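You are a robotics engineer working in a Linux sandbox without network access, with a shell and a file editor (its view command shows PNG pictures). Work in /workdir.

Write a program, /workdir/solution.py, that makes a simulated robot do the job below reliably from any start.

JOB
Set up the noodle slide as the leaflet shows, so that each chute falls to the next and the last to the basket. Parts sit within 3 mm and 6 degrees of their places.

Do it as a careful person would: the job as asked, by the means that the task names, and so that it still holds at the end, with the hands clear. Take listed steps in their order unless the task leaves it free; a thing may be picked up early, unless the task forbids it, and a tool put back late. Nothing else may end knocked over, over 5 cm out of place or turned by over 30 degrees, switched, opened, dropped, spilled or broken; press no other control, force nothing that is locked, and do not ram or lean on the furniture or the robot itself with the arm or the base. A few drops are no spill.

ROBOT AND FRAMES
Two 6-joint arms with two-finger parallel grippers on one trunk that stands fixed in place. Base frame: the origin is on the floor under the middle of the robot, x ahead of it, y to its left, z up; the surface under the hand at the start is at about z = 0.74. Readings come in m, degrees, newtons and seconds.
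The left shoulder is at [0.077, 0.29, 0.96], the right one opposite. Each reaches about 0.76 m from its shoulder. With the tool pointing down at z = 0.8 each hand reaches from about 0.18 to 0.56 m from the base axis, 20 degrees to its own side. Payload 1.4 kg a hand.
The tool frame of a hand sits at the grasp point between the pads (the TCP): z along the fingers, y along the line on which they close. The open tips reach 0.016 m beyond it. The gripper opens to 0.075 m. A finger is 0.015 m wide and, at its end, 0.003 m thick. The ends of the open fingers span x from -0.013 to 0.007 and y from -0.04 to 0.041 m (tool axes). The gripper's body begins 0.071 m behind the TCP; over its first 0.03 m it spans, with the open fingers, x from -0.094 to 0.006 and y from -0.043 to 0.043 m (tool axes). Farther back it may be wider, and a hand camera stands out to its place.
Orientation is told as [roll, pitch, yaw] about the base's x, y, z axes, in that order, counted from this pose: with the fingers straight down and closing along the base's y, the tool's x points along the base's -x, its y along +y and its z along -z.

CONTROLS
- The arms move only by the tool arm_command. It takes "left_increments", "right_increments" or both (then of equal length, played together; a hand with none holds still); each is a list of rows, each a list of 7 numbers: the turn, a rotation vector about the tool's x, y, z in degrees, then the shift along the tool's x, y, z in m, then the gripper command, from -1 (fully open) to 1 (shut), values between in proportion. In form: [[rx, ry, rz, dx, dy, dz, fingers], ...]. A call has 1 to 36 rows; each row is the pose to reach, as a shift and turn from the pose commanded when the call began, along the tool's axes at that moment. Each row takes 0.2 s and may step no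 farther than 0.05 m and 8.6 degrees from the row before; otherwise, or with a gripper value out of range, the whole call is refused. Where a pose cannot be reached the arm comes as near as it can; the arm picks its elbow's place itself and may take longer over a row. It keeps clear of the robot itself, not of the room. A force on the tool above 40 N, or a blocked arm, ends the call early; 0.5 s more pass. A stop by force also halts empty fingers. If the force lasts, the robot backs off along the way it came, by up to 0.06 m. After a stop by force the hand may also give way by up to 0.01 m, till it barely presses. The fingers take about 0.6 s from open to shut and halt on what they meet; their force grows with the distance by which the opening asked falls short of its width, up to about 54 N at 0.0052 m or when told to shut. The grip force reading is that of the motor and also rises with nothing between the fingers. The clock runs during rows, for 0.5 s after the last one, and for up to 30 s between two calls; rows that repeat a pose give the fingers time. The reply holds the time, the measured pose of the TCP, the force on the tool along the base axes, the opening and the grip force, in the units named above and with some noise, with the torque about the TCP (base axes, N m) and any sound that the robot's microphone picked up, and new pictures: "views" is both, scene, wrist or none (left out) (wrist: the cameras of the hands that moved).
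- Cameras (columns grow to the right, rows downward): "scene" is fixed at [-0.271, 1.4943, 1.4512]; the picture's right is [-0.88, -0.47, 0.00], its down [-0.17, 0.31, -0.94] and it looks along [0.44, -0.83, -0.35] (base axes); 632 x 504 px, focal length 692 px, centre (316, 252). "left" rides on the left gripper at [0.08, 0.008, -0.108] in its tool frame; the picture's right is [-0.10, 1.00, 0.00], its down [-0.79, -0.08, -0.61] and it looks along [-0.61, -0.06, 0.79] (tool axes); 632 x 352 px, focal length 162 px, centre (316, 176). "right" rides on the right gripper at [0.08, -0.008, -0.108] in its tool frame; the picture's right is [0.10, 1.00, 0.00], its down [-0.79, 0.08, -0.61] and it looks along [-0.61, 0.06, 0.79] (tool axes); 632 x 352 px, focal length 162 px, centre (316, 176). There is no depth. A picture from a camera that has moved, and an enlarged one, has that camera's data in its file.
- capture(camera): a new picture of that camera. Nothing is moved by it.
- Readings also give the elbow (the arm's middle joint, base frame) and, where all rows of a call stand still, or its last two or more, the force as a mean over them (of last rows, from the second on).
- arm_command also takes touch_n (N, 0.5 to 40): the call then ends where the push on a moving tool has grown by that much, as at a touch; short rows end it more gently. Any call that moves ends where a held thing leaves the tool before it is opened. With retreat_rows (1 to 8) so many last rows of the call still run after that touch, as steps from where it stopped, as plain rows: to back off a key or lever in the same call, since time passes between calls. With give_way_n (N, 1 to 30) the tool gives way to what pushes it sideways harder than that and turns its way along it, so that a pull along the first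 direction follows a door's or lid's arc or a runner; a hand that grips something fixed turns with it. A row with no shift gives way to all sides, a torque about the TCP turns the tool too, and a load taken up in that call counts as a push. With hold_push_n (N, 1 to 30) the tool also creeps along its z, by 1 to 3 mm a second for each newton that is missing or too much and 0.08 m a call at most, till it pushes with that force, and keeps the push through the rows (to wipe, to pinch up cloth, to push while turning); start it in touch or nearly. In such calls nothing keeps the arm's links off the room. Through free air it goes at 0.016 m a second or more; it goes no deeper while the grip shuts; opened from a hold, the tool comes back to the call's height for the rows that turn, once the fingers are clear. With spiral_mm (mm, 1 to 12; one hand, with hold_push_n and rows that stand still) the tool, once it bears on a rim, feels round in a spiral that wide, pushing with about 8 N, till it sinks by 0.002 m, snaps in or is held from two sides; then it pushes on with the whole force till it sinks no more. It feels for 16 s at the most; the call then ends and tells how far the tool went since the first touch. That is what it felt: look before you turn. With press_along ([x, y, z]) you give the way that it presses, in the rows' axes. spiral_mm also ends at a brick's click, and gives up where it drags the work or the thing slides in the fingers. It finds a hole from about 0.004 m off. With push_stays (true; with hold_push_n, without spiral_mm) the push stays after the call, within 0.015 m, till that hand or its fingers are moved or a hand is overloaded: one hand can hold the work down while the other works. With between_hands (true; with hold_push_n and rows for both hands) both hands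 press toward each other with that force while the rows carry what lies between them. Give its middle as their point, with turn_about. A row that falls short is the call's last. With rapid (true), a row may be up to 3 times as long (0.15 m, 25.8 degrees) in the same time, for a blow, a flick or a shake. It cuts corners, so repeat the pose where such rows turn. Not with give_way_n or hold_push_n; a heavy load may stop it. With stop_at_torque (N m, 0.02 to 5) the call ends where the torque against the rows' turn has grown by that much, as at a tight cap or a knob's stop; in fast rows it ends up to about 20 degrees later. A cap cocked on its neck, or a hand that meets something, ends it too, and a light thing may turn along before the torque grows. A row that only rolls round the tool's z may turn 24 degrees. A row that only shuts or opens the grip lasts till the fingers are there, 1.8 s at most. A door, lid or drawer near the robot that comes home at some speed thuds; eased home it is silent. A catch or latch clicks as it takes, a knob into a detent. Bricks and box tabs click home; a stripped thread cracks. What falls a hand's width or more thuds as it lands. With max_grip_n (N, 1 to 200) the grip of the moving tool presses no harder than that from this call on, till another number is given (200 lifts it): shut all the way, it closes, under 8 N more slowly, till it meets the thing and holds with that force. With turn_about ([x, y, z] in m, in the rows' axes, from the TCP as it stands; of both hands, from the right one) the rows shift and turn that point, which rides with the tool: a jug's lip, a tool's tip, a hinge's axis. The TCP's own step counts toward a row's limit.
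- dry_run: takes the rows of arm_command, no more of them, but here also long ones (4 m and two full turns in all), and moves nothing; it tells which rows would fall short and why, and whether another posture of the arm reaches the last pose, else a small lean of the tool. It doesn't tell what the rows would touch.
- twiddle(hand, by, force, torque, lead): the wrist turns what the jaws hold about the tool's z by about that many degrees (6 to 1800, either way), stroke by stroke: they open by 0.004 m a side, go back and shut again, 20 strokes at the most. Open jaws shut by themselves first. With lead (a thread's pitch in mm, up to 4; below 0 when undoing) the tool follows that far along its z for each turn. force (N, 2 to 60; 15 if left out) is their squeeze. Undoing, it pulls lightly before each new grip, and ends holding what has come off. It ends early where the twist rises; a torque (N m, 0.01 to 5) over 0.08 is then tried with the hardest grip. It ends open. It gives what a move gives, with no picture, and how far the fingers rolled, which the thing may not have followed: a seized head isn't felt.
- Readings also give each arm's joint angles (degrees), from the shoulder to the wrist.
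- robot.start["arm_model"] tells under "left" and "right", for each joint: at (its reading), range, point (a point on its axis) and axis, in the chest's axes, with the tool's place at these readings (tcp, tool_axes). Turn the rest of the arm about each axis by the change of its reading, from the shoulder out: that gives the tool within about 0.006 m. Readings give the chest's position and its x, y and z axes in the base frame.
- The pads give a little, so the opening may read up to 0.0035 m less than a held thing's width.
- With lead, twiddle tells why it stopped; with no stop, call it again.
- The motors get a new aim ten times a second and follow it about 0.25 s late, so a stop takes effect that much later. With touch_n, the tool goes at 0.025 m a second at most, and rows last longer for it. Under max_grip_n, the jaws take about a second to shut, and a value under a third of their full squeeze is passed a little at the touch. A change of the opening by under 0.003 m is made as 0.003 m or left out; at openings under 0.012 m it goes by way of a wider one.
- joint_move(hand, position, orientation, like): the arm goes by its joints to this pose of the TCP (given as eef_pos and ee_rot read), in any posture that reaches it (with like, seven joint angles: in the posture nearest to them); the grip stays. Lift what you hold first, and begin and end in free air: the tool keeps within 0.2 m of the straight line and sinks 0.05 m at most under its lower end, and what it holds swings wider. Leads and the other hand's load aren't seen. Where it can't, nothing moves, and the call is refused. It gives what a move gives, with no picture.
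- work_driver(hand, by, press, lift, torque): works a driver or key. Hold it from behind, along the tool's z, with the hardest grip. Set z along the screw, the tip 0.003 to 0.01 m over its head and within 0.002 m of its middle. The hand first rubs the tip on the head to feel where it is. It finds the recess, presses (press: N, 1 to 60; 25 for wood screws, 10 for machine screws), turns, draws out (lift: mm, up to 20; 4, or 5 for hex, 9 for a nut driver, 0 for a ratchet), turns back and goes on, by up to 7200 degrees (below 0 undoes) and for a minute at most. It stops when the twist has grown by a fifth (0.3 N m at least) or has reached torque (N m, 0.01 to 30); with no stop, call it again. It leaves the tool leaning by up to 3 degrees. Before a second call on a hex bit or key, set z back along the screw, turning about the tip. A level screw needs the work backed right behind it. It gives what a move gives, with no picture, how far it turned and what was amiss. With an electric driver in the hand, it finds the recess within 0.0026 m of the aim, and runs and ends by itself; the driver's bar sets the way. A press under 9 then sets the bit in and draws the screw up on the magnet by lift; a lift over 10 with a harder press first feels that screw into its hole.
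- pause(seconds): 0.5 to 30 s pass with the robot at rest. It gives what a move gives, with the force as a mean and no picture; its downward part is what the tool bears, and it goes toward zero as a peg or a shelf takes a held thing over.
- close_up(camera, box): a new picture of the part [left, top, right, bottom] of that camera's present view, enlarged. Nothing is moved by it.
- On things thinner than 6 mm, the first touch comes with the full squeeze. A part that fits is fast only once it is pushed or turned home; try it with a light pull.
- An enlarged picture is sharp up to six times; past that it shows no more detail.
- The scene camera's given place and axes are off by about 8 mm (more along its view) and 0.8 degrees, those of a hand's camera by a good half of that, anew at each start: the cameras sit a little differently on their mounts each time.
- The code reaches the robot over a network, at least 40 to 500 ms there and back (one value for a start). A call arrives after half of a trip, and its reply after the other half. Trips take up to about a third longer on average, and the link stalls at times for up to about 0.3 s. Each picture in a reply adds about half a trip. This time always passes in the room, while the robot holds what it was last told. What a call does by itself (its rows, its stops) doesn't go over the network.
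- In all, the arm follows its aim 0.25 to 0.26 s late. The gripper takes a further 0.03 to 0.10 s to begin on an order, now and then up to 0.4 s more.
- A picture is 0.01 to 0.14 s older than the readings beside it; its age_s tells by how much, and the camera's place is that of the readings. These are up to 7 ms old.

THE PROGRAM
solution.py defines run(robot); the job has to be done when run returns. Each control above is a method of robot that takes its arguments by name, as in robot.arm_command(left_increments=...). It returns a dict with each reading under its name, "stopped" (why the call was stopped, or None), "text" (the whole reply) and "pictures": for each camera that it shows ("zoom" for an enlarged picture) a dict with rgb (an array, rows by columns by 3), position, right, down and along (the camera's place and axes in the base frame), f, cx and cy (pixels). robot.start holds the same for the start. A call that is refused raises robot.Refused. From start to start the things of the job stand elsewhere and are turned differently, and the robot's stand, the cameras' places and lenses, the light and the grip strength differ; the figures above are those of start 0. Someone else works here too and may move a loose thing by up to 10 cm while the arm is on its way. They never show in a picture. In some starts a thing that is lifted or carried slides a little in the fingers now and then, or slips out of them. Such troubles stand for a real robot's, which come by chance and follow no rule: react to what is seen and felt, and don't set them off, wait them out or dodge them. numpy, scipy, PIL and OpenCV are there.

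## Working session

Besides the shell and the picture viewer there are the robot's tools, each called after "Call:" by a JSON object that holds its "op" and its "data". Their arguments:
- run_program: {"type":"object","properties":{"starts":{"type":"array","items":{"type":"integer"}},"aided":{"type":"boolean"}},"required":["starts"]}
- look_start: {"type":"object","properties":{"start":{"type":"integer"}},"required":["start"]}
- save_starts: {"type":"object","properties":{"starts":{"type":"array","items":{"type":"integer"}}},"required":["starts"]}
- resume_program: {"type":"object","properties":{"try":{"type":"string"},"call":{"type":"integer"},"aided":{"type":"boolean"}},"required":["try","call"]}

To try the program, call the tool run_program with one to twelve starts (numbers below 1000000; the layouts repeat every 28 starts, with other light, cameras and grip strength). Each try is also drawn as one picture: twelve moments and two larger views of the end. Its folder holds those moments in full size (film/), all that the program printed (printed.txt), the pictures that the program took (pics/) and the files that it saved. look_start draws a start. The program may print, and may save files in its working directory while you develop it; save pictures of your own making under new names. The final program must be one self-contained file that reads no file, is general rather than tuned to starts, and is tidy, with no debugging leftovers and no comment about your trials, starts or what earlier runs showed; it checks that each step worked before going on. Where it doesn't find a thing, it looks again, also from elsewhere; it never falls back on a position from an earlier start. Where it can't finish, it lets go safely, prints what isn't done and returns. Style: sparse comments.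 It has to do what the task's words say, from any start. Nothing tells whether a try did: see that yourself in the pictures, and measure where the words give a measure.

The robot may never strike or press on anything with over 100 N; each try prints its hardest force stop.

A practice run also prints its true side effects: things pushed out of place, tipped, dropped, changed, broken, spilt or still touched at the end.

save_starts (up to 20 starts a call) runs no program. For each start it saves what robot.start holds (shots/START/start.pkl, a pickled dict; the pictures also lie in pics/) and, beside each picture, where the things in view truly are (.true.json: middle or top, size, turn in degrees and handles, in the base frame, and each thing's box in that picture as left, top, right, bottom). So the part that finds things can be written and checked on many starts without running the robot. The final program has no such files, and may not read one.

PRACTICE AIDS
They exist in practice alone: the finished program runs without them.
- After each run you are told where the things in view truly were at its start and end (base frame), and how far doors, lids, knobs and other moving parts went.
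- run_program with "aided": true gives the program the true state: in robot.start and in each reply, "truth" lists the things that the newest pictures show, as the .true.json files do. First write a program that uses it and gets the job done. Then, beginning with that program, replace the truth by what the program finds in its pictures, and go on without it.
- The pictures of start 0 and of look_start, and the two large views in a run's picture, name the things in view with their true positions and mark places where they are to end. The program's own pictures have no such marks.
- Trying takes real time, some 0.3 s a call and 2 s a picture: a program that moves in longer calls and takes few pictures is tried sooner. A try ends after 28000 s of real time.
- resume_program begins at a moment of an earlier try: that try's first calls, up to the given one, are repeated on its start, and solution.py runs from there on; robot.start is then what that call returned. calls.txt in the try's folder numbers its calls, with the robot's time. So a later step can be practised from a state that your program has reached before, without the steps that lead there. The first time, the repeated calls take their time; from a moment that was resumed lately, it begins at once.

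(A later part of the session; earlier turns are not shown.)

```bash
cd /workdir && sed -n 255,330p src/job.py && cat tmp/t3.py && cat tmp/ed.py && cat tmp/replay.py
```

```text
        self.belief.drop(*parts)
        self.things = [thing for thing in self.things if thing not in parts]

    def lose(self, arm):
        self.forget(arm.held)
        arm.held, self.stale = None, True

    def seated(self, slot, part):
        """Whether the part has gone home; if so, it is from now on taken to ride on its support."""
        homes = self.seat(slot) @ part.kind.turns
        home = homes[norm(offset(homes, part.place())[:, 3:]).argmin()]
        d = offset(home, part.place())
        say('  seated?', slot.name, mmdeg(d), part.match, part.seen, true_of(part, self.base))  #DBG
        if norm(d[:2]) > 0.005 or d[2] > 0.0028 or norm(d[3:5]) > part.kind.play[3] + rad(4) or abs(d[5]) > rad(8) and not part.kind.round:
            return False
        if part.kind is SPOUT:  #DBG
            say('  riser leans', mmdeg(offset(slot.on.part.home, slot.on.part.T)))  #DBG
        self.belief.hang(part, self.support(slot))
        part.home = inv(part.parent.place()) @ home
        return True

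    def rest(self, *parts, wobble=np.inf):
        """Parts that have gone home keep within the play of their places."""
        for part in parts:
            play = np.minimum(part.kind.play, [1, 1, 1, wobble, wobble, 1])
            part.T = nudge(part.home, np.clip(offset(part.home, part.T), -play, play))
            self.belief.add(part, np.diag(0.6 * play) ** 2)

    def take_stock(self, slot, views):
        """Looks for a part in or on a slot; False if there is none."""
        seat = self.seat(slot)
        doubt = level_doubt(seat, [0.001, 0.001, 0.002], [1.5, 1.5, 2]) + spread(0, np.r_[deg(slot.kind.play[3:5]) / 2, 0])
        snug = doubt * np.outer(*[[1, 1, 0.2, 1, 1, 1]] * 2)
        part = settle(views, self.things, Part(slot.kind, seat), [seat], snug, (16, 8, 4))
        proud = settle(views, self.things, Part(slot.kind, seat), moved(seat, np.outer([0.25, 0.6, 1], slot.kind.entry * EZ)), doubt, (16, 8, 4))
        say('  snug/proud', part.detail, proud.detail, mmdeg(offset(seat, proud.T)))  #DBG
        part, doubt = (proud, doubt) if proud.detail > part.detail + 0.03 else (part, snug)
        say('  stock', slot.name, part.match, part.seen)  #DBG
        if part.match < 0.5 or part.seen < 40:
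            return False
        self.things.append(self.belief.add(part, doubt))
        self.look(views, [part] + self.support(slot).chain(), (5, 3))
        if self.seated(slot, part):
            self.rest(part)
            slot.part = part
        return True

    def review(self, views):
        """Goes through the slots, from the bottom up, to see which are filled."""
        for part in self.fitted():
            self.belief.loosen(part, spread([0.0005, 0.0005, 0.001], 1))
        self.look(views, [self.base] + self.fitted(), (10, 6, 3))
        for slot in self.slots:
            if slot.part and (slot.on and not slot.on.part or slot.part.seen > 60 and slot.part.match < 0.35 or not self.seated(slot, slot.part)):
                say('GONE', slot.name, slot.part.match, slot.part.seen)  #DBG
                self.forget(slot.part)
                slot.part, self.stale = None, True
        self.rest(*self.fitted())
        for slot in self.slots:
            if not slot.part and self.support(slot):
                self.take_stock(slot, views)

    # ---- handling

    def inspect(self, arm, part):
        """Measures a part from above, and sees whether its neighbours are still where they were."""
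        centre = apply(part.T, part.shape.middle)
        way = unit((centre - arm.root) * (1, 1, 0))
        above = np.r_[centre[:2], max(part.corners()[:, 2].max() + 0.07, TABLE + 0.14)]
        if not any(self.vantage(arm, above - back * way + rise * EZ, deg(math.atan2(way[1], way[0])), 0)
                   for back, rise in ((0.02, 0), (0.08, 0), (0.05, 0.1), (0.15, 0.05), (0.22, 0.1))):
            raise Setback('the %s cannot be looked at' % part.kind.name)
        before, starts, view = part.T, lookalikes(part), arm.view(part.corners(0.03))
        doubt = level_doubt(before, [0.005, 0.005, 0.0012], [1, 1, 6]) + spread(0, [0, 0, 8])
        settle([view], self.things, part, starts, doubt, (40, 20, 8, 4))
        if part.match < 0.85:
from sv import *
import re
for r in sys.argv[1:]:
    d=rundir(r); snaps=stream(d+'/snaps.pkl'); L=open(d+'/log.txt').read().split('\n'); out=[]; k=None
    for l in L:
        n=int(re.match(r'\[(\d+)',l)[1]) if l.startswith('[') else 0
        if ' aim ' in l: k=l.split('aim')[1].split()[1]
        ns=[n] if ' inspect ' in l and k=='pump' else [n-2,n-1,n] if 'seated? pump' in l and 'PICK' in ''.join(x for x in L[:L.index(l)]) and not any('c:' in o for o in out) else []
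        for m in ns:
            if not any(s[0]==m for s in snaps): continue
            v,things,_=scene_of(d,m,snaps); ps=[t for t in things if t.kind is PUMP]
            if not ps: continue
            p=ps[0]; s=[]
            for p.T in lookalikes(p): s.append('%.1f'%socket_shows([v],things,p))
            out.append(('i:' if len(ns)==1 else 'c:')+'/'.join(s))
    print(r,*out[:7])
def sub(f,a,b,n=1):
    s=open(f'/workdir/src/{f}.py').read(); assert s.count(a)>=1,(f,a); open(f'/workdir/src/{f}.py','w').write(s.replace(a,b) if n==0 else s.replace(a,b,n))
def between(f,a,b,new):
    s=open(f'/workdir/src/{f}.py').read(); i=s.index(a); j=s.index(b,i) if b else len(s); open(f'/workdir/src/{f}.py','w').write(s[:i]+new+s[j:])
# replay.py run [own] : runs solution.py (or the run's own) on the recorded replies
from show import *
class Done(BaseException): pass
class Fake:
    class Refused(Exception): pass
    def __init__(s,d,until=1e9):
        s.d,s.calls,s.n,s.until=d,stream(d+'/calls.pkl'),0,until; s.start=s.fill(0)
    def fill(s,n):
        r=s.calls[n][2]
        for k,p in r['pictures'].items(): p['rgb']=np.array(Image.open(picfile(s.d,n,k)).convert('RGB')); p['n']=n
        return r
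    def __getattr__(s,name):
        def call(**kw):
            s.n+=1
            if s.n>=len(s.calls) or s.n>s.until: raise Done('end')
            if s.calls[s.n][0]!=name: raise Done('diverged at %d'%s.n)
            r=s.fill(s.n); D=s.G['DEV']; D['calls']=s.n; D['truth']=r.get('truth') or D['truth']; return r
        return call
def replay(r,own=False,until=1e9):
    d=rundir(r); g={'__name__':'sol'}; exec(compile(open(d+'/solution.py' if own else '/workdir/solution.py').read(),'solution.py','exec'),g)
    g['DEV'].update(replay=True,logname='/workdir/tmp/replay.log'); f=Fake(d,until); f.G=g; job=g['Job'](f)
    try: job.work()
    except Done as e: print(e)
    return job,g
if __name__=='__main__': replay(sys.argv[1],len(sys.argv)>2)
```

```bash
cd /workdir && cat src/fit.py && cat src/colour.py
```

```text
# ------------------------------------------------- fitting shapes to pictures

def spread(metres, degrees):
    """Covariance of a pose, along and about its own axes."""
    return np.diag(np.r_[np.broadcast_to(metres, 3), rad(np.broadcast_to(degrees, 3))] ** 2)


def carried(D):
    """Maps a small motion of a frame to that of a frame fixed to it at D."""
    R, (x, y, z), out = D[:3, :3].T, D[:3, 3], np.zeros((6, 6))
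    out[:3, :3], out[:3, 3:], out[3:, 3:] = R, R @ np.array([[0, z, -y], [-z, 0, x], [y, -x, 0]]), R
    return out


def felt_at(D, doubt):
    return carried(D) @ doubt @ carried(D).T


def level_doubt(T, metres, degrees):
    """A doubt given along and about the room's axes, in those of the pose T."""
    return felt_at(pose(T[:3, :3]), spread(metres, degrees))


class Body:
    """A pose, maybe riding on another body."""

    def __init__(self, T, shape=None, parent=None):
        self.T, self.shape, self.parent = T, shape, parent
        self.match, self.detail, self.seen = 0.0, 0.0, 0

    def place(self):
        return self.T if self.parent is None else self.parent.place() @ self.T

    def chain(self):
        return [self] + (self.parent.chain() if self.parent else [])

    def step(self, d):
        self.T = nudge(self.T, d)

    def lever(self, place):
        return carried(inv(self.place()) @ place)

    def corners(self, margin=0.0):
        return apply(self.place(), self.shape.middle + CORNERS * (self.shape.high - self.shape.middle + margin))


class View:
    """A picture taken by a camera, which is a body; `screen` holds what of the robot may be in the way."""

    def __init__(self, picture, camera, grey, screen=()):
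        self.rgb, self.camera, self.grey, self.screen = picture['rgb'], camera, grey, list(screen)
        self.f, self.centre = picture['f'], np.array([picture['cx'], picture['cy']]) - 0.5
        self.size = np.array(self.rgb.shape[1::-1])
        self.n = picture.get('n')  #DBG
        self.smooth = cv2.GaussianBlur(self.rgb.astype(np.float32), (0, 0), 0.7)

    def pixels(self, X):
        return self.centre + self.f * X[..., :2] / np.maximum(X[..., 2:], 1e-3)

    def project(self, P):
        return self.pixels(apply(inv(self.camera.place()), P))

    def rays(self, pixels):
        d = (np.asarray(pixels, float) - self.centre) / self.f
        return np.concatenate([d, np.ones(d.shape[:-1] + (1,))], -1)

    def on_level(self, pixels, z):
        T = self.camera.place()
        d = self.rays(pixels) @ T[:3, :3].T
        return T[:3, 3] + d * ((z - T[2, 3]) / np.minimum(d[..., 2:], -1e-6))

    def inside(self, pixels, border=0):
        return ((pixels >= border) & (pixels <= self.size - 1 - border)).all(-1)

    def box_round(self, points):
        """The smallest sharp part of the view that holds the points."""
        p = np.clip(self.project(points), 0, self.size)
        half = self.size / 2 * np.clip((np.ptp(p, axis=0) / self.size).max(), 1 / 6, 1)
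        middle = np.clip((p.min(0) + p.max(0)) / 2, half, self.size - half)
        return [int(round(v)) for v in (*(middle - half), *(middle + half))]

    def trace(self, rays, bodies):
        """Depth and paint of what each ray meets first."""
        depth, paint = np.full(len(rays), np.inf), np.zeros(len(rays), int)
        camera = self.camera.place()
        for body in list(bodies) + self.screen:
            D = inv(body.place()) @ camera
            local = rays @ D[:3, :3].T
            step = 1 / np.where(np.abs(local) < 1e-9, 1e-9, local)
            a, b = (body.shape.low - D[:3, 3]) * step, (body.shape.high - D[:3, 3]) * step
            near = np.flatnonzero(np.maximum(np.minimum(a, b).max(1), 0) <= np.maximum(a, b).min(1))
            for i in np.array_split(near, len(near) // 4000 + 1) if len(near) else ():
                d, tri = cast(D[:3, 3], local[i], body.shape.tris)
                wins = d < depth[i]
                depth[i[wins]], paint[i[wins]] = d[wins], body.shape.paint[tri[wins]]
        return depth, paint


class Outline:
    """Points on a body's visible edges in a view, and the picture's edges near them."""

    def __init__(self, view, body, bodies, spacing=4.0):
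        self.view, self.body = view, body
        shape, D = body.shape, inv(view.camera.place()) @ body.place()
        facing = (shape.normals * (inv(D)[:3, 3] - shape.ends[:, :1])).sum(2) > 0
        rim = facing[:, 0] != facing[:, 1]
        edges = np.flatnonzero(rim | facing.all(1) & shape.crease)
        ends = apply(D, shape.ends[edges])
        length = norm(ends[:, 1] - ends[:, 0]) * view.f / np.maximum(ends[..., 2].min(1), 0.08)
        count = np.ceil(length / spacing).astype(int)
        e = np.repeat(edges, count)
        s = (np.arange(len(e)) - np.repeat(np.cumsum(count) - count, count) + 0.5) / np.repeat(count, count)
        along = shape.ends[e, 1] - shape.ends[e, 0]
        P = shape.ends[e, 0] + s[:, None] * along
        X = apply(D, P)
        p = view.pixels(X)
        tangent = view.pixels(apply(D, P + 1e-4 * unit(along))) - p
        normal = unit(tangent)[:, ::-1] * [1, -1]
        face = np.where(facing[e, 0], 0, 1)
        into = view.pixels(apply(D, P + 1e-4 * shape.inward[e, face])) - p
        normal *= np.where((normal * into).sum(1) > 0, -1, 1)[:, None]
        cell = np.c_[np.floor(p / (0.7 * spacing)), np.round(1.3 * normal)]
        keep = np.flatnonzero((X[:, 2] > 0.03) & view.inside(p, 3))
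        if len(keep):
            keep = keep[view.trace(view.rays(p[keep]), bodies)[0] > X[keep, 2] - 0.0008]
            keep = keep[np.unique(cell[keep], axis=0, return_index=True)[1]]
        faint = ~rim[e] & (shape.sides[e, 0] == shape.sides[e, 1])
        if len(keep):
            i, j = keep[spatial.cKDTree(p[keep]).query_pairs(4.5, output_type='ndarray')].T
            gap = np.abs(((p[i] - p[j]) * normal[i]).sum(1))
            crowded = (np.abs((normal[i] * normal[j]).sum(1)) > 0.9) & (gap > 0.6) & (gap < 3.2)
            keep = keep[~(faint[keep] & np.isin(keep, np.r_[i[crowded], j[crowded]]))]
        self.P, self.p, self.normal, self.rim = P[keep], p[keep], normal[keep], rim[e[keep]]
        self.sheen = int(0.002 * view.f / max(D[2, 3], 0.1))  # so far in, a glossy flank mirrors its surroundings
        beside = np.concatenate([self.p - 2 * self.normal, self.p + 2 * self.normal])
        self.inner, self.outer = view.trace(view.rays(beside), bodies if len(keep) else [])[1].reshape(2, -1)

    def __len__(self):
        return len(self.P)

    def search(self, reach):
        """The likeliest edges on each normal: where they lie, and how well they suit."""
        t = np.arange(-reach - 3 - self.sheen, reach + 4, dtype=np.float32)
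        line = self.p[:, None] + t[:, None] * self.normal[:, None]
        side = self.normal[:, None, ::-1] * [1, -1]
        colour = sum(cv2.remap(self.view.smooth, (line + k * side).astype(np.float32), None, cv2.INTER_LINEAR,
                               borderMode=cv2.BORDER_REPLICATE) for k in (-1.5, 0, 1.5)) / 3
        painted = self.paint_suits(colour)
        t, line, colour = t[self.sheen:], line[:, self.sheen:], colour[:, self.sheen:]
        slope = norm(colour[:, 3:-1] - colour[:, 1:-3]) / 2
        before, at, after = slope[:, :-2], slope[:, 1:-1], slope[:, 2:]
        contrast = at / (2.5 + 0.03 * colour[:, 3:-3].mean(2))
        suits = np.where((at > before) & (at >= after), contrast ** 3 / (1 + contrast ** 3), 0)
        suits *= painted * self.view.inside(line[:, 3:-3], 2)
        where = t[3:-3] + 0.5 * (before - after) / np.minimum(before - 2 * at + after, -1e-6)
        best = np.argsort(-suits, axis=1)[:, :max(5, reach // 4)]
        self.where, self.suits = np.take_along_axis(where, best, 1), np.take_along_axis(suits, best, 1)

    def paint_suits(self, colour):
        like, rows = likeness(colour, self.view.grey), np.arange(len(colour))
        inner, outer, k = self.inner[:, None], self.outer[:, None], self.sheen
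        own, shade = like[rows, :, self.inner], 0.6 * ramp(colour.max(2), 75, 45)
        within = np.where(inner == OTHER, 0.5, np.maximum(own[:, k + 1:-5], 0.6 * own[:, 1:-5 - k] * self.rim[:, None]))
        foreign = 1 - own[:, k + 5:-1] * np.where(np.isin(inner, (WHITE, CREAM, BLACK)), 0.5, 1)
        beyond = np.where(outer == OTHER, foreign, like[rows, k + 5:-1, self.outer])
        return (0.05 + 0.95 * np.maximum(within, shade[:, k + 1:-5])) * (0.25 + 0.75 * np.maximum(beyond, shade[:, k + 5:-1]))

    def linearise(self):
        """How far each point has moved along its normal, and the derivative by the body's pose."""
        D = inv(self.view.camera.place()) @ self.body.place()
        X = apply(D, self.P)
        z = np.maximum(X[:, 2:], 1e-2)
        g = np.c_[self.normal, -(self.normal * X[:, :2] / z).sum(1)] * self.view.f / z @ D[:3, :3]
        return ((self.view.pixels(X) - self.p) * self.normal).sum(1), np.c_[g, np.cross(self.P, g)]

    def pull(self, now, width):
        """Weight of each point, and the way to the edge that it most likely belongs to."""
        gap = self.where - now[..., None]
        w = self.suits * np.exp(-0.5 * (gap / np.reshape(width, (-1, 1))) ** 2)
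        total = w.sum(-1)
        return total / (total + 0.15), (w * gap).sum(-1) / (total + 1e-9)

    def trust(self, width):
        """Neighbouring points err together, so each counts for less than one."""
        return 1 / ((0.5 + 0.3 * width) ** 2 * max(4.0, len(self) / 40))


def outlines_of(views, bodies, sought, reach):
    outlines = [o for o in (Outline(v, b, bodies) for v in views for b in sought) if len(o)]
    for outline in outlines:
        outline.search(reach)
    return outlines


def grade(sought, outlines):
    for body in sought:
        own = [o for o in outlines if o.body is body]
        weight = np.concatenate([o.pull(o.linearise()[0], 1.0)[0] for o in own] + [[0]])
        rim = np.concatenate([o.rim for o in own] + [[True]])
        body.seen, body.match, body.detail = rim.sum(), np.mean(weight[rim] > 0.5), weight.mean()


def motion(body, place, free):
    """How a frame at `place` that is fixed to the body moves with each of the free bodies."""
    out = np.zeros((6, 6 * len(free)))
    for link in body.chain() if body else ():
        if link in free:
            k = 6 * free.index(link)
            out[:, k:k + 6] = link.lever(place)
    return out


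def fit(views, bodies, sought, free, doubt, reaches, rounds=5):
    """Moves the free bodies till the sought ones suit the views. Gives the step and the new doubt."""
    stiffness, taken = inv(doubt), np.zeros(len(doubt))
    for stage, reach in enumerate(reaches):
        outlines = outlines_of(views, bodies, sought, reach)
        levers = [motion(o.body, o.body.place(), free) - motion(o.view.camera, o.body.place(), free) for o in outlines]
        limits = [1.5 + 2 * np.sqrt(np.abs((J @ (M @ inv(stiffness) @ M.T) * J).sum(1)))
                  for M, (_, J) in zip(levers, map(Outline.linearise, outlines))]
        last = reaches[stage + 1] / 3 if stage + 1 < len(reaches) else 0.8
        for widest in np.geomspace(reach / 2, last, rounds):
            H, b = stiffness.copy(), -stiffness @ taken
            for outline, M, limit in zip(outlines, levers, limits):
                now, J = outline.linearise()
                width = np.minimum(limit, widest)
                weight, gap = outline.pull(now, width)
                weight *= outline.trust(width)
                H += M.T @ (J.T @ (J * weight[:, None])) @ M
                b += M.T @ (J.T @ (weight * gap))
            doubt = inv(H)
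            step = doubt @ b
            taken += step
            for body, d in zip(free, step.reshape(-1, 6)):
                body.step(d)
    grade(sought, outlines)
    return taken, (doubt + doubt.T) / 2


def cast_about(views, bodies, body, doubt, reach, starts=40):
    """Moves one body to the best of the poses that are reached from many starts within its doubt."""
    outlines = outlines_of(views, bodies, [body], reach)
    slopes, stiffness = [o.linearise()[1] for o in outlines], inv(doubt)
    x = np.random.default_rng(0).multivariate_normal(np.zeros(6), doubt, starts)
    x[0] = 0
    for width in np.geomspace(reach / 5, 1.5, 10):
        H, b = np.tile(stiffness, (starts, 1, 1)), -x @ stiffness
        worth = (x * b).sum(1) / 2
        for outline, J in zip(outlines, slopes):
            weight, gap = outline.pull(x @ J.T, width)
            worth += weight.sum(1) / 2
            weight *= outline.trust(width)
            H += (J.T * weight[:, None]) @ J
            b += (weight * gap) @ J
        x = x + np.linalg.solve(H, b[..., None])[..., 0]
    body.step(x[worth.argmax()])
    return body.T


class Belief:
    """The joint doubt of all uncertain bodies: a Kalman filter on their poses."""

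    def __init__(self):
        self.bodies, self.doubt = [], np.zeros((0, 0))

    def rows(self, bodies):
        return np.array([6 * self.bodies.index(b) + k for b in bodies for k in range(6)], int)

    def add(self, body, doubt):
        self.drop(body)
        self.bodies = self.bodies + [body]
        self.doubt = np.pad(self.doubt, (0, 6))
        self.loosen(body, doubt)
        return body

    def drop(self, *bodies):
        others = [b for b in self.bodies if b not in bodies]
        self.bodies, self.doubt = others, self.doubt[np.ix_(*[self.rows(others)] * 2)]

    def loosen(self, body, doubt, keep=1.0):
        rows = self.rows([body])
        self.doubt[rows] *= keep
        self.doubt[:, rows] *= keep
        self.doubt[np.ix_(rows, rows)] += doubt

    def lever(self, body, frame):
        return motion(body, body.place(), self.bodies) - motion(frame, body.place(), self.bodies)

    def doubt_of(self, body, frame=None):
        M = self.lever(body, frame)
        return M @ self.doubt @ M.T

    def hang(self, body, parent):
        """Gives a body another parent, leaving it where it is."""
        F = np.eye(len(self.doubt))
        F[self.rows([body])] = self.lever(body, parent)
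        self.doubt = F @ self.doubt @ F.T
        body.T, body.parent = inv(parent.place()) @ body.place() if parent else body.place(), parent
        self.loosen(body, spread(2e-5, 0.002))

    def freeze(self, body):
        """A copy that stays behind, yet still profits from what is learnt later."""
        copy = self.add(Body(np.eye(4), parent=body), np.zeros((6, 6)))
        self.hang(copy, None)
        return copy

    def save(self):
        return self.bodies, self.doubt.copy(), [dict(vars(b)) for b in self.bodies]

    def restore(self, saved):
        self.bodies, self.doubt = saved[0], saved[1].copy()
        for body, state in zip(self.bodies, saved[2]):
            vars(body).update(state)

    def fit(self, views, bodies, sought, reaches):
        links = [link for body in [v.camera for v in views] + list(sought) for link in body.chain()]
        free = [b for b in self.bodies if b in links]
        rows = self.rows(free)
        before = self.doubt[np.ix_(rows, rows)]
        taken, after = fit(views, bodies, sought, free, before, reaches)
        gain = np.linalg.solve(before, self.doubt[rows]).T
        for body, d in zip(self.bodies, (gain @ taken).reshape(-1, 6)):
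            if body not in free:
                body.step(d)
        self.doubt = self.doubt - gain @ (before - after) @ gain.T
        self.doubt = (self.doubt + self.doubt.T) / 2


# ----------------------------------------------------------------- colours

def chroma(rgb):
    level = np.log(np.asarray(rgb, np.float32) + 8)
    return level[..., ::2] - level[..., 1:2]


def grey_of(rgb):
    """The camera's colour cast, from the pale things in a whole picture."""
    c = chroma(rgb[::3, ::3]).reshape(-1, 2)
    pale = (np.abs(c).max(1) < 0.25) & (rgb[::3, ::3].mean(2).ravel() > 110)
    if pale.sum() < 200:
        return np.array([0.02, -0.06], np.float32)
    c = c[pale]
    return np.median(c[c[:, 1] > np.percentile(c[:, 1], 50)], 0)


def likeness(rgb, grey):
    """How much each colour looks like each paint, from 0 to 1; the paint is the last axis."""
    c = chroma(rgb) - grey
    hue, depth = np.degrees(np.arctan2(c[..., 1], c[..., 0])), np.hypot(c[..., 0], c[..., 1])
    light = np.asarray(rgb, np.float32).mean(-1)

    def near(middle, half, soft=8):
        return ramp(np.abs(wrap(hue - middle, 360)), half + soft, half)

    out = np.zeros(hue.shape + (PAINTS,), np.float32)
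    out[..., GREEN] = near(-118, 21, 6) * ramp(depth, 0.15, 0.35)
    pale = ramp(depth, 0.3, 0.15) * ramp(light, 100, 140)
    out[..., CREAM] = near(-80 - 12 * pale, 17 + 12 * pale) * ramp(depth, 0.03, 0.10) * ramp(depth, 1.1, 0.8) * ramp(light, 25, 50)
    out[..., WHITE] = np.maximum(ramp(depth, 0.2, 0.1), near(-30, 28) * ramp(depth, 0.42, 0.3)) * ramp(light, 45, 85)
    out[..., BLUE] = near(168, 26) * ramp(depth, 0.05, 0.14) * ramp(light, 8, 20)
    out[..., NAVY] = near(72, 60) * ramp(depth, 0.12, 0.3)
    out[..., YELLOW] = near(-74, 12) * ramp(depth, 0.65, 0.95) * ramp(light, 15, 35)
    out[..., RED] = near(-12, 11) * ramp(depth, 0.35, 0.6)
    out[..., BROWN] = near(-42, 12) * ramp(depth, 0.2, 0.35) * ramp(light, 150, 110)
    out[..., BLACK] = ramp(depth, 0.4, 0.25) * ramp(light, 125, 85)
    return out
```

```bash
cd /workdir && cat src/parts.py && cat src/arm.py
```

```text
# ---------------------------------------------------------------- the hand (mm)

OPEN, NARROW = 0.075, 0.016
FINGER = np.array([(-72, -93, 19, 12), (-64, -93, 21, 12), (-48, -59, 19, 8), (-35, -45, 14, 7), (-20, -31, 7.5, 6),
                   (-2, -19, 4, 4), (15, -6.5, 2, 2)])  # z, x of the back edge, thickness in front and behind


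def fingers_shape(width):
    lofts, y = [], 500 * width
    for s in 1, -1:
        rings = np.array([[(6, s * y, z), (6, s * (y + front), z), (x, s * (y + back), z), (x, s * y, z)][::s]
                          for z, x, front, back in FINGER])
        lofts.append(loft([np.tile(rings[0].mean(0), (4, 1)), *rings, np.tile(rings[-1].mean(0), (4, 1))], BLACK))
    return Shape(*lofts)


PALM = Shape(squared([(0, 0, -96), (50, 46, -96), (50, 46, -70), (0, 0, -70)], BLACK, (-42, 0)),
             turned([(0, -210), (32, -210), (32, -96), (0, -96)], BLACK, (-44, 0), n=8))
CAMERA_HOUSING = Shape(turned([(0, -139), (17, -129), (17, -111), (0, -101)], BLACK, (89, 0), n=8),
                       squared([(0, 0, -130), (45, 7, -130), (45, 7, -116), (0, 0, -116)], BLACK, (30, 0)))


def hand_balls(width):
    """Centres and radii, with some room to spare, of balls that fill the hand."""
    balls = [(x, y, -82, 18) for x in (-81, -56, -31, -7) for y in (-30, -10, 10, 30)]
    balls += [(-44, 0, z, 35) for z in (-115, -145, -175)] + [(-80, 0, -112, 22), (89, 9, -120, 18), (89, -9, -120, 18)]
    balls += [(x, 0, -123, 12) for x in (0, 20, 40, 60)]
    for z in 14, 8, 1, -7, -16, -27, -39, -52, -64:
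        back, r = np.interp(z, FINGER[:, 0], FINGER[:, 1]), max(np.interp(z, FINGER[:, 0], FINGER[:, 2]) / 2, 1.5)
        for x in np.linspace(6 - r, back + r, int((6 - back) / max(7, 1.8 * r)) + 1):
            balls += [(x, s * (500 * width + r), z, r + 2 - z / 35) for s in (1, -1)]
    balls = np.array(balls) / 1000
    return balls[:, :3], balls[:, 3]


# ----------------------------------------------------------------- the toy (mm)

TABLE, DECK = 0.74, 22
PEGS = (-35, -70), (-95, 25), (0, 85)
RECESSES = (-28, 7.5), (42, 7.5), (112, 7.5)
PUMP_POCKET, BASKET_POCKET = (120, 85, 21, 26), (90, -70, 44.25, 29.7)
RECESS_DEPTH, POCKET_DEPTH, PEG_HEIGHT = 8, 16, 12
POST_HEIGHT, PUMP_HEIGHT, RISER_HEIGHT = 50, 50, 205
TROUGH = pose(about(EY, rad(5)), (0, 0, 0.03565))
END_FOR_END = TROUGH @ upright((0, 0, 0), math.pi) @ inv(TROUGH)


def base_shape():
    a = np.arange(24) * math.pi / 12
    circle = np.c_[np.cos(a), np.sin(a)]
    square = np.array([(1, -1), (1, 0), (1, 1), (0, 1), (-1, 1), (-1, 0), (-1, -1), (0, -1)])
    lofts, holes = [squared([(0, 0, 3), (150, 118, 3), (150, 118, DECK), (0, 0, DECK)], BLUE, ghost=[2])], []
    lofts += [peg(6, DECK, DECK + PEG_HEIGHT, GREEN, BLUE, at) for at in PEGS]
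    for at in RECESSES:
        floor = DECK - RECESS_DEPTH
        lofts.append(turned([(25, DECK), (24, DECK), (24, floor), (0, floor)], BLUE, at, ghost=[0]))
        holes.append(circle * 24.3 + at)
    for x, y, a, b in PUMP_POCKET, BASKET_POCKET:
        floor = DECK - POCKET_DEPTH
        lofts.append(squared([(a + 1, b + 1, DECK), (a, b, DECK), (a, b, floor), (0, 0, floor)], BLUE, (x, y), [0]))
        holes.append(square * (a, b) + (x, y))
    return Shape(*lofts, pierced(square * (150, 118), holes, DECK, BLUE))


def chute_shape():
    a = np.linspace(0, math.pi, 15)

    def bowl(r):
        return np.r_[[(-r, 8)], np.c_[-r * np.cos(a), -r * np.sin(a)], [(r, 8)]]

    def ring(section, x):
        return 1000 * apply(TROUGH, np.c_[np.full(len(section), x), section] / 1000)

    def wall(outer, inner, x):
        return ring(np.r_[bowl(outer), [(18.8, 8)], bowl(inner)[::-1], [(-18.8, 8)]], x)

    def seam(x, way):
        rings = [ring(np.r_[bowl(r), bowl(r)[::-1]], x) for r in (20, 18.8, 17)]
        return loft(rings[::way], [GREEN, CREAM][::way], ghost=[0, 1])

    dam, hub = bowl(17.01), np.zeros((17, 2))
    return Shape(loft([wall(18.8, 18.8, -85), wall(20, 17, -85), wall(20, 17, 85), wall(18.8, 18.8, 85)],
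                      [[GREEN] * 17 + [CREAM] * 18 + [GREEN]] * 3), seam(-85, 1), seam(85, 1),
                 loft([ring(hub, -84.99), ring(dam, -84.99), ring(dam, -81.5), ring(hub, -81.5)], CREAM),
                 turned([(0, 0), (14, 0), (14, 17.6)], GREEN))


def chute_walls():
    staves = [solid(85, 3.5, -20, -17, frame=TROUGH @ pose(about(EX, rad(a)))) for a in range(-80, 81, 20)]
    sides = [solid(85, 1.5, -3, 8, at=(0, y), frame=TROUGH) for y in (-18.5, 18.5)]
    return staves + sides + [solid(1.75, 17, -15, 8, at=(-83.25, 0), frame=TROUGH), rod(14, 0, 17)]


def spout_shape():
    section = [(2.8, 14.1), (5, 15), (5.9, 17.2), (5.9, 22.8), (5, 25), (2.8, 25.9)]
    section += [(-y, z) for y, z in section[::-1]]
    return Shape(turned([(0, 0), (10.9, 0), (10.9, 25.8), (10.3, 27.2), (8.9, 27.8), (0, 27.8)], YELLOW),
                 turned([(0, 0), (4.9, 0), (7.35, 3.9), (7.35, 24.5), (6.6, 26.3), (4.85, 27), (0, 27)], YELLOW, (51.8, 0)),
                 loft([[(x, y, z) for y, z in section] for x in (7.5, 49)], YELLOW), sharp=False)


def grasps(points, width, headings, best_lean, side_leans=(0,), backs=(0, 6), spares=(17,), frame=np.eye(4), cost=0):
    """Rows of: tool pose in the part's frame, width there, opening to come with, cost, whether too rough for fitting."""
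    choices = grid(range(len(points)), range(len(backs)), range(len(spares)), headings, np.arange(-120, 121, 7.5), side_leans)
    (k, b, s), (heading, lean, side) = choices[:, :3].astype(int).T, choices[:, 3:].T
    tools = frame @ pose(hand_axes(rad(heading), rad(lean), rad(side)), np.array(points)[k] / 1000)
    tools = tools @ pose(p=np.outer(np.array(backs)[b], -EZ / 1000))
    total = cost + 0.3 * k + 0.7 * b + 2.5 * s + ((lean - best_lean) / 40) ** 2 + np.minimum((side / 20) ** 2, 1)
    return tools, np.full(len(k), width / 1000), np.minimum((width + np.array(spares)[s]) / 1000, OPEN), total, np.full(len(k), cost >= ROUGH)


class Kind:
    """`turns`: how many ways round it looks alike. `ups`: which of its directions may point up when it lies still."""

    def __init__(self, name, shape, solids, turns, ups=(EZ,), yaws=(0, 360), floor=0, paints=None):
        self.name, self.shape, self.solids, self.yaws, self.round = name, shape, solids, rad(yaws), turns > 4
        self.turns, self.floor = upright((0, 0, 0), np.arange(turns) * 2 * math.pi / turns), floor / 1000
        self.rests = [self.resting(Rotation.align_vectors([EZ], [up])[0].as_matrix()) for up in ups]
        self.paints = paints or sorted(set(shape.paint))
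        self.core, self.skin = self.dots(0.6, 0.02), self.dots(1, 0.016)

    def resting(self, R):
        """The pose, turned so, that stands on the origin."""
        return pose(R, -(R @ self.shape.middle) * (1, 1, 0) - (self.shape.points @ R[2]).min() * EZ)

    def leanings(self):
        """Poses between those of lying still, as against a rim; none with the part reaching high."""
        ways, a = self.turns[:, :3, :3], rad(np.arange(0, 360, 30))[:, None]
        ups = np.concatenate([np.cos(a) * one + np.sin(a) * two for one, two in ((EZ, EX), (EZ, EY), (EX, EY))])
        ups = ups[np.unique(np.round(ups @ ways @ (1, 2 ** 0.5, 3 ** 0.5), 5).max(0), return_index=True)[1]]
        poses = [self.resting(Rotation.align_vectors([EZ], [up])[0].as_matrix()) for up in ups if np.abs(up).max() < 0.99]
        return [T for T in poses if apply(T, self.shape.points)[:, 2].max() < 0.085]

    def dots(self, scale, gap):
        dots = np.concatenate([apply(frame, grid(*[np.linspace(-h, h, int(2 * h / gap) + 2)
                                                   for h in scale * (half - 0.3 * corner * (EX + EY))]))
                               for frame, half, corner in self.solids])
        return dots[(np.abs(dots - self.shape.middle) < self.shape.high - self.shape.middle + 0.025).all(1)]

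    def fitted(self, entry, slack, force, *families, untouched=slice(0), walls=None, wobble=0.15):
        """`entry`: how deep it goes into its place; `slack`: how far off it may be as it enters (mm)."""
        self.entry, self.slack, self.force, self.pegged = entry / 1000, slack / 1000, force, entry == PEG_HEIGHT
        self.play = np.r_[[0.0002 if self.pegged else self.slack] * 2, 0.0001, rad([wobble, wobble, 2.5])]
        tools, widths, openings, costs, rough = (np.concatenate(column) for column in zip(*families))
        free = np.zeros(len(tools), bool)
        for opening in np.unique(openings):
            centres, radii = hand_balls(opening)
            free[openings == opening] = clearance(apply(tools[openings == opening], centres), radii, walls or self.solids) > 0
        pads = np.array([(x, s, z) for z in range(-20, 16, 5) for s in (500, -500) for x in (6, np.interp(z, FINGER[:, 0], FINGER[:, 1]))])
        pads = pads * np.where([0, 1, 0], widths[:, None, None], 1) / 1000
        free &= clearance(apply(tools, pads), 0, self.solids[untouched]) > -0.0005
        self.grasps, self.widths, self.openings, self.costs, self.rough = (a[free] for a in (tools, widths, openings, costs, rough))
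        keys = np.round((self.turns[:, None] @ self.grasps).reshape(len(self.turns), -1, 16) @ np.sqrt(np.arange(2, 18)), 7)
        self.family = np.unique(keys.min(0), return_inverse=True)[1]
        return self


def tray(name, paint, *beside):
    a = rad(np.arange(4)[:, None] * 90 + [0, 30, 60, 90]).ravel()
    centres, ways = np.repeat([(1, 1), (-1, 1), (-1, -1), (1, -1)], 4, 0) * (98, 148), np.c_[np.cos(a), np.sin(a)]
    rings = [np.c_[centres * (r > 0) + r * ways, np.full(16, z)] for r, z in ((0, 0), (14, 0), (17, 10), (15, 13), (10, 5), (9, 0.5), (0, 0.5))]
    rims = [solid(4, 165, 0, 13, at=(s * 111, 0)) for s in (1, -1)] + [solid(115, 4, 0, 13, at=(0, s * 161)) for s in (1, -1)]
    return Kind(name, Shape(loft(rings, paint), sharp=False), [solid(115, 165, 0, 5), *rims, *beside], 1, yaws=(-25, 25), floor=5)


def leaflet():
    slant = pose(about(EY, rad(28)))
    rings = [1000 * apply(slant, np.array([(x, -y, z), (x, y, z), (-x, y, z), (-x, -y, z)]) / 1000)
             for x, y, z in ((0, 0, 0), (1, 210, 0), (1, 210, 297), (0, 0, 297))]
    return Kind('leaflet', Shape(loft(rings, WHITE)), [solid(8, 212, 0, 300, at=(4, 0), frame=slant)], 1,
                yaws=(-30, 30), paints=[OTHER])


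ROUND, CROSSWISE, ROUGH = np.arange(0, 360, 15), np.array([0, 180]), 4
ALL_FACES = [EZ, EX, EY, -EZ]
OVERTURNED, ON_SIDE = pose(about(EX, math.pi)), {s: pose(about(EX, s * math.pi / 2)) for s in (1, -1)}
ALONG_TROUGH = TROUGH @ pose(about(EY, math.pi / 2))
BASE = Kind('base', base_shape(), [solid(150, 118, -20, DECK)] + [solid(6, 6, DECK, DECK + PEG_HEIGHT, at=at) for at in PEGS],
            1, floor=DECK)
CLOTHS = solid(150, 150, 0, 60, at=(0, -355))
FIXTURES = tray('red tray', RED, CLOTHS), tray('brown tray', BROWN), leaflet()
POST = Kind('post', Shape(turned([(0, 0), (13.5, 0), (13.1, 6), (13.1, 40), (13.55, 50), (0, 50)], GREEN),
                          peg(6, 50, 62, CREAM, GREEN)), [rod(13.5, 0, 50), solid(6, 6, 50, 62)], 4, [EZ, EX]
            ).fitted(PEG_HEIGHT, 1.7, 200, grasps([(0, 0, 22), (0, 0, 30)], 26, ROUND, 22, spares=(17, 9)),
                     grasps([(0, 0, 25)], 26, ROUND, 60, backs=[11], spares=(17, 9), cost=ROUGH),
                     grasps([(0, 0, -25)], 26, ROUND, 60, backs=[11], frame=OVERTURNED, cost=ROUGH),
                     *[grasps([(0, 31 * s, 0)], 62, CROSSWISE, 0, (-8, 0, 8), (6, 10), frame=ON_SIDE[s], cost=ROUGH) for s in ON_SIDE])
CUP = Kind('cup', Shape(turned([(0, 0), (21.2, 0), (27.2, 49.8), (24.45, 49.8), (19, 5), (0, 5)], [OTHER] * 2 + [NAVY] * 3)),
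           [rod(24, 0, 25), rod(27, 25, 50)], 24, [EZ, (1, 0, 0.12), -EZ], paints=[NAVY]
           ).fitted(RECESS_DEPTH, 1.8, 25, grasps([(0, 0, 38)], 53, ROUND, 10, spares=(17, 10)),
                    grasps([(0, 0, -25)], 50, ROUND, 10, frame=OVERTURNED, cost=ROUGH))
DISH = Kind('dish', Shape(turned([(0, 0), (22.5, 0), (22.5, 24), (19.8, 24), (19.8, 15), (0, 15)], [OTHER] * 2 + [WHITE] * 2 + [OTHER])),
            [rod(22.5, 0, 24)], 24, paints=[GREEN]
            ).fitted(RECESS_DEPTH, 1.5, 30, grasps([(0, 0, 27)], 45, ROUND, 5, backs=[0]))
PUMP = Kind('pump', Shape(squared([(0, 0, 0), (20, 24.8, 0), (20, 24.8, 50), (5, 5, 50), (5, 5, 38), (0, 0, 38)], WHITE)),
            [solid(20, 25, 0, 50)], 2, ALL_FACES
            ).fitted(POCKET_DEPTH, 1.0, 40, grasps([(0, 0, 36), (0, 10, 36), (0, -10, 36)], 40, CROSSWISE + 90, 15, spares=(17, 9)),
                     grasps([(0, 0, 36), (8, 0, 36), (-8, 0, 36)], 50, CROSSWISE, 15, spares=(17, 9)),
                     grasps([(0, 0, -20)], 40, CROSSWISE + 90, 15, frame=OVERTURNED, cost=ROUGH),
                     grasps([(0, 0, -20)], 50, CROSSWISE, 15, frame=OVERTURNED, cost=ROUGH),
                     *[grasps([(0, 25 * s, 0)], 50, CROSSWISE, 0, (-10, 0, 10), frame=ON_SIDE[s], cost=ROUGH) for s in ON_SIDE])
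BASKET = Kind('basket', Shape(squared([(0, 0, 0), (42.5, 28, 0), (42.5, 28, 38), (39.5, 25, 38), (39.5, 25, 3), (0, 0, 3)], WHITE)),
              [solid(42.5, 28, 0, 38)], 2, ALL_FACES
              ).fitted(POCKET_DEPTH, 1.7, 30, grasps([(0, 0, 36), (15, 0, 36), (-15, 0, 36)], 56, CROSSWISE, 10, backs=[0]),
                       grasps([(41, 0, 28), (-41, 0, 28)], 3, CROSSWISE + 90, 10, backs=[0], cost=ROUGH),
                       grasps([(0, 26.5, 28), (0, -26.5, 28)], 3, CROSSWISE, 10, backs=[0], cost=ROUGH),
                       grasps([(x, 0, -15) for x in (0, 20, -20)], 56, CROSSWISE, 10, frame=OVERTURNED, cost=ROUGH),
                       *[grasps([(0, 19 * s, 15)], 38, CROSSWISE, 0, frame=ON_SIDE[s], cost=ROUGH) for s in ON_SIDE],
                       walls=[solid(42.5, 28, 0, 3)] + [wall for s in (1, -1) for wall in (
                           solid(1.5, 28, 0, 38, at=(41 * s, 0)), solid(42.5, 1.5, 0, 38, at=(0, 26.5 * s)))])
ON_AXIS = [(x, 0, 0) for x in (0, 20, -20, 40, -40)]
CHUTE = Kind('chute', chute_shape(),
             [rod(14, 0, 18), solid(7, 20, -85, 85, at=(-1, 0), frame=ALONG_TROUGH), solid(14, 19.5, -85, 85, 14, (6, 0), ALONG_TROUGH)],
             1, [TROUGH[:3, :3] @ up if up is not EZ else up for up in (EZ, (0, 1, 0.17), (0, -1, 0.17), -EZ)]
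             ).fitted(PEG_HEIGHT, 1.7, 200, grasps(ON_AXIS, 40, CROSSWISE, 10, frame=TROUGH),
                      grasps(ON_AXIS, 41, CROSSWISE, 10, (-20, -10, 10, 20), backs=[-1], frame=TROUGH),
                      grasps([(0, 0, -4), (0, 0, -1)], 28, CROSSWISE + 90, 120, (-15, 0, 15), (8,), frame=OVERTURNED, cost=ROUGH),
                      grasps([(0, 0, 22)], 44.5, CROSSWISE, 10, (-98, -90, -82, 82, 90, 98), (10, 15), cost=ROUGH),
                      grasps([(x, y, 11) for x in (0, 40, -40) for y in (18.5, -18.5)], 3.5, CROSSWISE, 10, (-12, 0, 12), [0],
                             frame=TROUGH, cost=ROUGH + 1),
                      grasps([(-83.25, y, z) for y, z in ((0, 6), (4, 8), (-4, 8))], 3, CROSSWISE + 90, 20, backs=(0, 4),
                             frame=TROUGH, cost=ROUGH + 2), walls=chute_walls())
RISER = Kind('riser', Shape(turned([(0, 12), (7.5, 12), (7.5, 193), (0, 193)], WHITE), peg(4.5, 193, 205, WHITE, WHITE),
                            squared([(0, 0, 0), (3, 3, 0), (4.5, 4.5, 2.3), (4.5, 4.5, 12)], WHITE)),
             [rod(7.5, 0, 205)], 4, [EZ, EX]
             ).fitted(PEG_HEIGHT, 1.6, 200, grasps([(0, 0, z) for z in (70, 95, 120, 145, 170)], 15, ROUND, 50, backs=(0, 11)),
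                      grasps([(0, 0, z) for z in (30, 100, 175)], 15, ROUND, 70, backs=[14], spares=(17, 9), cost=ROUGH),
                      grasps([(0, 0, -z) for z in (30, 100, 175)], 15, ROUND, 70, backs=[14], spares=(17, 9), frame=OVERTURNED, cost=ROUGH),
                      wobble=4)
SPOUT = Kind('spout', spout_shape(), [rod(11, 0, 28), rod(7.5, 0, 27, (52, 0)), solid(26, 6, 14, 26, at=(26, 0))], 1,
             [EZ, (-0.068, 1, 0), (-0.068, -1, 0), -EZ]
             ).fitted(PEG_HEIGHT, 1.6, 200, grasps([(0, 0, 20)], 22, np.arange(0, 360, 7.5), 20, backs=(0, 7, 10, 13), spares=(17, 9)),
                      grasps([(24.2, 0, 17)], 70, CROSSWISE + 90, 20, backs=(0, 7, 11), cost=2),
                      grasps([(24.2, 0, -12)], 70, CROSSWISE + 90, 20, backs=(3, 9), frame=OVERTURNED, cost=ROUGH),
                      grasps([(0, 0, -8)], 22, ROUND, 20, backs=(0, 7, 12), frame=OVERTURNED, cost=ROUGH),
                      *[grasps([(0, 14 * s, 0)], 28, CROSSWISE, 0, (-10, 0, 10), (7, 11), frame=ON_SIDE[s], cost=ROUGH) for s in ON_SIDE],
                      untouched=slice(1, 3), wobble=5)
STOCK = {PUMP: 1, BASKET: 1, CUP: 2, DISH: 1, POST: 6, CHUTE: 3, RISER: 1, SPOUT: 1}


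class Part(Body):
    def __init__(self, kind, T):
        super().__init__(T, kind.shape)
        self.kind, self.home = kind, None

    def solids(self):
        return placed(self.kind.solids, self.place())


class Slot:
    """Where a part belongs: on the base, or on the part in an earlier slot."""

    def __init__(self, name, kind, on=None, at=(0, 0), z=0, yaw=0):
        self.name, self.kind, self.on, self.part = name, kind, on, None
        self.T = upright(np.r_[at, z] / 1000, rad(yaw))
        self.home = self.T if on is None else on.home @ self.T


def leaflet_steps():
    pump = Slot('pump', PUMP, None, PUMP_POCKET[:2], DECK - POCKET_DEPTH)
    steps = [pump, Slot('basket', BASKET, None, BASKET_POCKET[:2], DECK - POCKET_DEPTH)]
    steps += [Slot(kind.name, kind, None, at, DECK - RECESS_DEPTH) for kind, at in zip((CUP, CUP, DISH), RECESSES[1:] + RECESSES[:1])]
    towers = [Slot('post', POST, None, at, DECK) for at in PEGS]
    steps += towers
    for name, yaw in ('lowest chute', 0), ('middle chute', -90), ('highest chute', 180):
        steps.append(Slot(name, CHUTE, towers[0], z=POST_HEIGHT, yaw=yaw))
        towers = [Slot('post', POST, below, z=POST_HEIGHT) for below in towers[1:]]
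        steps += towers
    riser = Slot('riser', RISER, pump, z=PUMP_HEIGHT - PEG_HEIGHT)
    return steps + [riser, Slot('spout', SPOUT, riser, z=RISER_HEIGHT - PEG_HEIGHT, yaw=180)]


# -------------------------------------------------------------------- the robot

class Setback(Exception):
    """A step that did not work out."""


def camera_of(picture):
    U, _, V = np.linalg.svd(np.c_[picture['right'], picture['down'], picture['along']])
    return pose(U @ V, picture['position'])


class Eye:
    def __init__(self, robot, name, camera):
        self.robot, self.name, self.camera = robot, name, camera
        first = robot.start['pictures'][name]
        self.whole = View(first, camera, grey_of(first['rgb']))

    def picture(self, box):
        return self.robot.close_up(camera=self.name, box=box)['pictures']['zoom']


class Joints(Body):
    """The tool's pose by the joints' readings, whose errors are learnt."""

    def __init__(self, arm):
        super().__init__(None)
        self.arm, self.read, self.error = arm, np.zeros(6), np.zeros(6)

    def step(self, d):
        self.error = self.error + d
        self.T = self.arm.fk(self.read + self.error)

    def lever(self, place):
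        return carried(inv(self.T) @ place) @ self.arm.jacobian(self.read + self.error)


class Arm(Chain):
    """Angles are the true ones: the readings with the learnt errors put right."""
    FLEX = spread(0.0008, 0.2)
    BALLS = [(1, (0.02, 0, 0.17), 0.06), (2, (0.04, 0, 0.29), 0.06), (2, (0.11, 0, 0.324), 0.05),
             (2, (0.19, 0, 0.324), 0.05), (2, (0.265, 0, 0.324), 0.055), (3, (0.3, 0, 0.36), 0.045),
             (3, (0.339, 0, 0.384), 0.05)]

    def __init__(self, robot, side, belief):
        self.robot, self.side, self.belief, self.sign = robot, side, belief, 1 if side == 'left' else -1
        super().__init__(self.sign)
        self.joints = belief.add(Joints(self), np.eye(6) * rad(2) ** 2)
        self.hand = belief.add(Body(np.eye(4), PALM, self.joints), self.FLEX)
        self.fingers = belief.add(Body(np.eye(4), None, self.hand), spread(0.0006, 0.3))
        self.outside, self.other = [self.hand, self.fingers, Body(np.eye(4), CAMERA_HOUSING, self.hand)], None
        self.note(robot.start)
        self.aim, self.opening, self.held, self.held_width = self.reading, OPEN, None, 0.0
        self.mount = inv(self.reading) @ camera_of(robot.start['pictures'][side])
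        self.eye = Eye(robot, side, belief.add(Body(self.mount, None, self.hand), spread(0.004, 0.5)))
        self.parking = rad([25 * self.sign, -35, 25, 25, 0, 0])

    @property
    def q(self):
        return self.joints.read + self.joints.error

    @property
    def tool(self):
        return self.fingers.place()

    @property
    def target(self):
        return self.fk(self.ik(self.aim) + self.joints.error) @ self.hand.T @ self.fingers.T

    def solve(self, tools):
        """Joint angles that come as near to the tool poses as the joints allow."""
        q = self.ik(tools @ inv(self.hand.T @ self.fingers.T), math.cos(rad(12)))
        return np.clip(q, self.LOW + self.joints.error + rad(1), self.HIGH + self.joints.error - rad(1))

    def note(self, reply):
        turn = Rotation.from_euler('xyz', reply[self.side + '_ee_rot'], degrees=True).as_matrix()
        self.width, self.force = reply[self.side + '_width'], np.array(reply[self.side + '_ft_force'])
        self.fingers.shape = fingers_shape(self.width)
        before = self.joints.read
        self.read(pose(turn @ TOOL_DOWN, reply[self.side + '_eef_pos']))
        keep = 0.95 * math.exp(-norm(self.joints.read - before) / rad(25))
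        self.hand.T = blend(np.eye(4), self.hand.T, keep)
        self.belief.loosen(self.hand, (1 - keep ** 2) * self.FLEX, keep)

    def read(self, T):
        q = self.ik(T)
        self.reading, self.joints.read = T, q if np.isfinite(q).all() else self.joints.read
        self.joints.step(0)

    def balls(self, q, width):
        """Balls that fill the arm and the hand, for rows of joint angles."""
        links, (centres, radii) = self.links(q), hand_balls(width)
        centres = [apply(links[k], [point]) for k, point, _ in self.BALLS] + [apply(links[-1] @ self.HOME, centres)]
        return np.concatenate(centres, -2), np.r_[[r for _, _, r in self.BALLS], radii]

    def bulk(self, q, spare):
        """What the other arm has to keep out of."""
        centres, radii = self.balls(q, self.width)
        some = (radii > 0.02) | (np.arange(len(radii)) % 5 == 0)
        return cans(centres[some], radii[some] + spare)

    def view(self, points=None, box=None):
        picture = self.eye.picture(box or self.eye.whole.box_round(points))
        self.read(camera_of(picture) @ inv(self.mount))
        return View(picture, self.eye.camera, self.eye.whole.grey, [self.hand, self.fingers] + self.other.outside)

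    def send(self, poses, **options):
        """Rows toward poses as they would be read."""
        fingers = 1 - 2 * self.opening / OPEN
        rows = [[float(v) for v in (*deg(d[3:]), *d[:3], fingers)] for d in offset(self.aim, np.array(poses))]
        try:
            reply = self.robot.arm_command(**{self.side + '_increments': rows}, **options)
        except self.robot.Refused as why:
            raise Setback(why)
        self.note(reply)
        self.aim = self.reading if reply['stopped'] else poses[-1]
        if reply['stopped']:
            raise Setback(reply['stopped'])

    def rows(self, start, path, pace):
        """Rows along a path of joint angles, easing in and out."""
        path = np.concatenate([np.linspace(a, b, int(np.abs(b - a).max() / rad(3)) + 2)[1:]
                               for a, b in zip([self.ik(start) + self.joints.error, *path], path)])
        poses = np.r_[[start], self.fk(path - self.joints.error)]
        gaps = offset(poses[:-1], poses[1:])
        length = np.r_[0, np.cumsum(np.maximum(norm(gaps[:, :3]), norm(gaps[:, 3:]) / rad(200)) / pace + 1e-9)]
        count = int(length[-1]) + (3 if length[-1] > 0.7 else 1)
        speed = np.minimum(np.minimum(np.arange(count) + 1, np.arange(count)[::-1] + 1), 3)
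        s = np.interp(np.cumsum(speed) / speed.sum() * length[-1], length, np.arange(len(length)))
        k = np.minimum(s.astype(int), len(gaps) - 1)
        return list(nudge(poses[k], gaps[k] * (s - k)[:, None]))

    def follow(self, *legs, pace=0.03, rest=4, **options):
        """Goes along paths of joint angles, one after the other, and comes to rest."""
        rows = [self.aim]
        for leg in legs:
            rows += self.rows(rows[-1], leg, pace)
        rows = rows[1:] + rows[-1:] * rest
        for k in range(0, len(rows), 36):
            self.send(rows[k:k + 36], **options)
        lag = offset(self.aim, self.reading)
        if norm(lag[:3]) > 0.02 or norm(lag[3:]) > rad(5):
            say('LAG', mmdeg(lag))  #DBG
            self.aim = self.reading
            raise Setback('the arm fell short')

    def straight(self, *tools, **options):
        """Goes in straight lines through tool poses."""
        tools = [self.target, *tools]
        self.follow(*[self.solve(blend(a, b, np.linspace(0, 1, 7)[1:])) for a, b in zip(tools, tools[1:])], **options)

    def ease(self, tool, within):
        """Goes slowly to a tool pose and makes up for the lag."""
        aim = moved(tool, -0.5 * misfit(self.tool, self.target)[:3])
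        for _ in range(4):
            self.straight(aim, pace=0.003, rest=2)
            miss = misfit(self.tool, tool)[:3]
            if norm(miss) < within:
                break
            aim = moved(aim, -0.6 * miss)

    def grip(self, opening, force=200, rows=4):
        self.opening = opening
        self.send([self.aim] * rows, max_grip_n=force)
```

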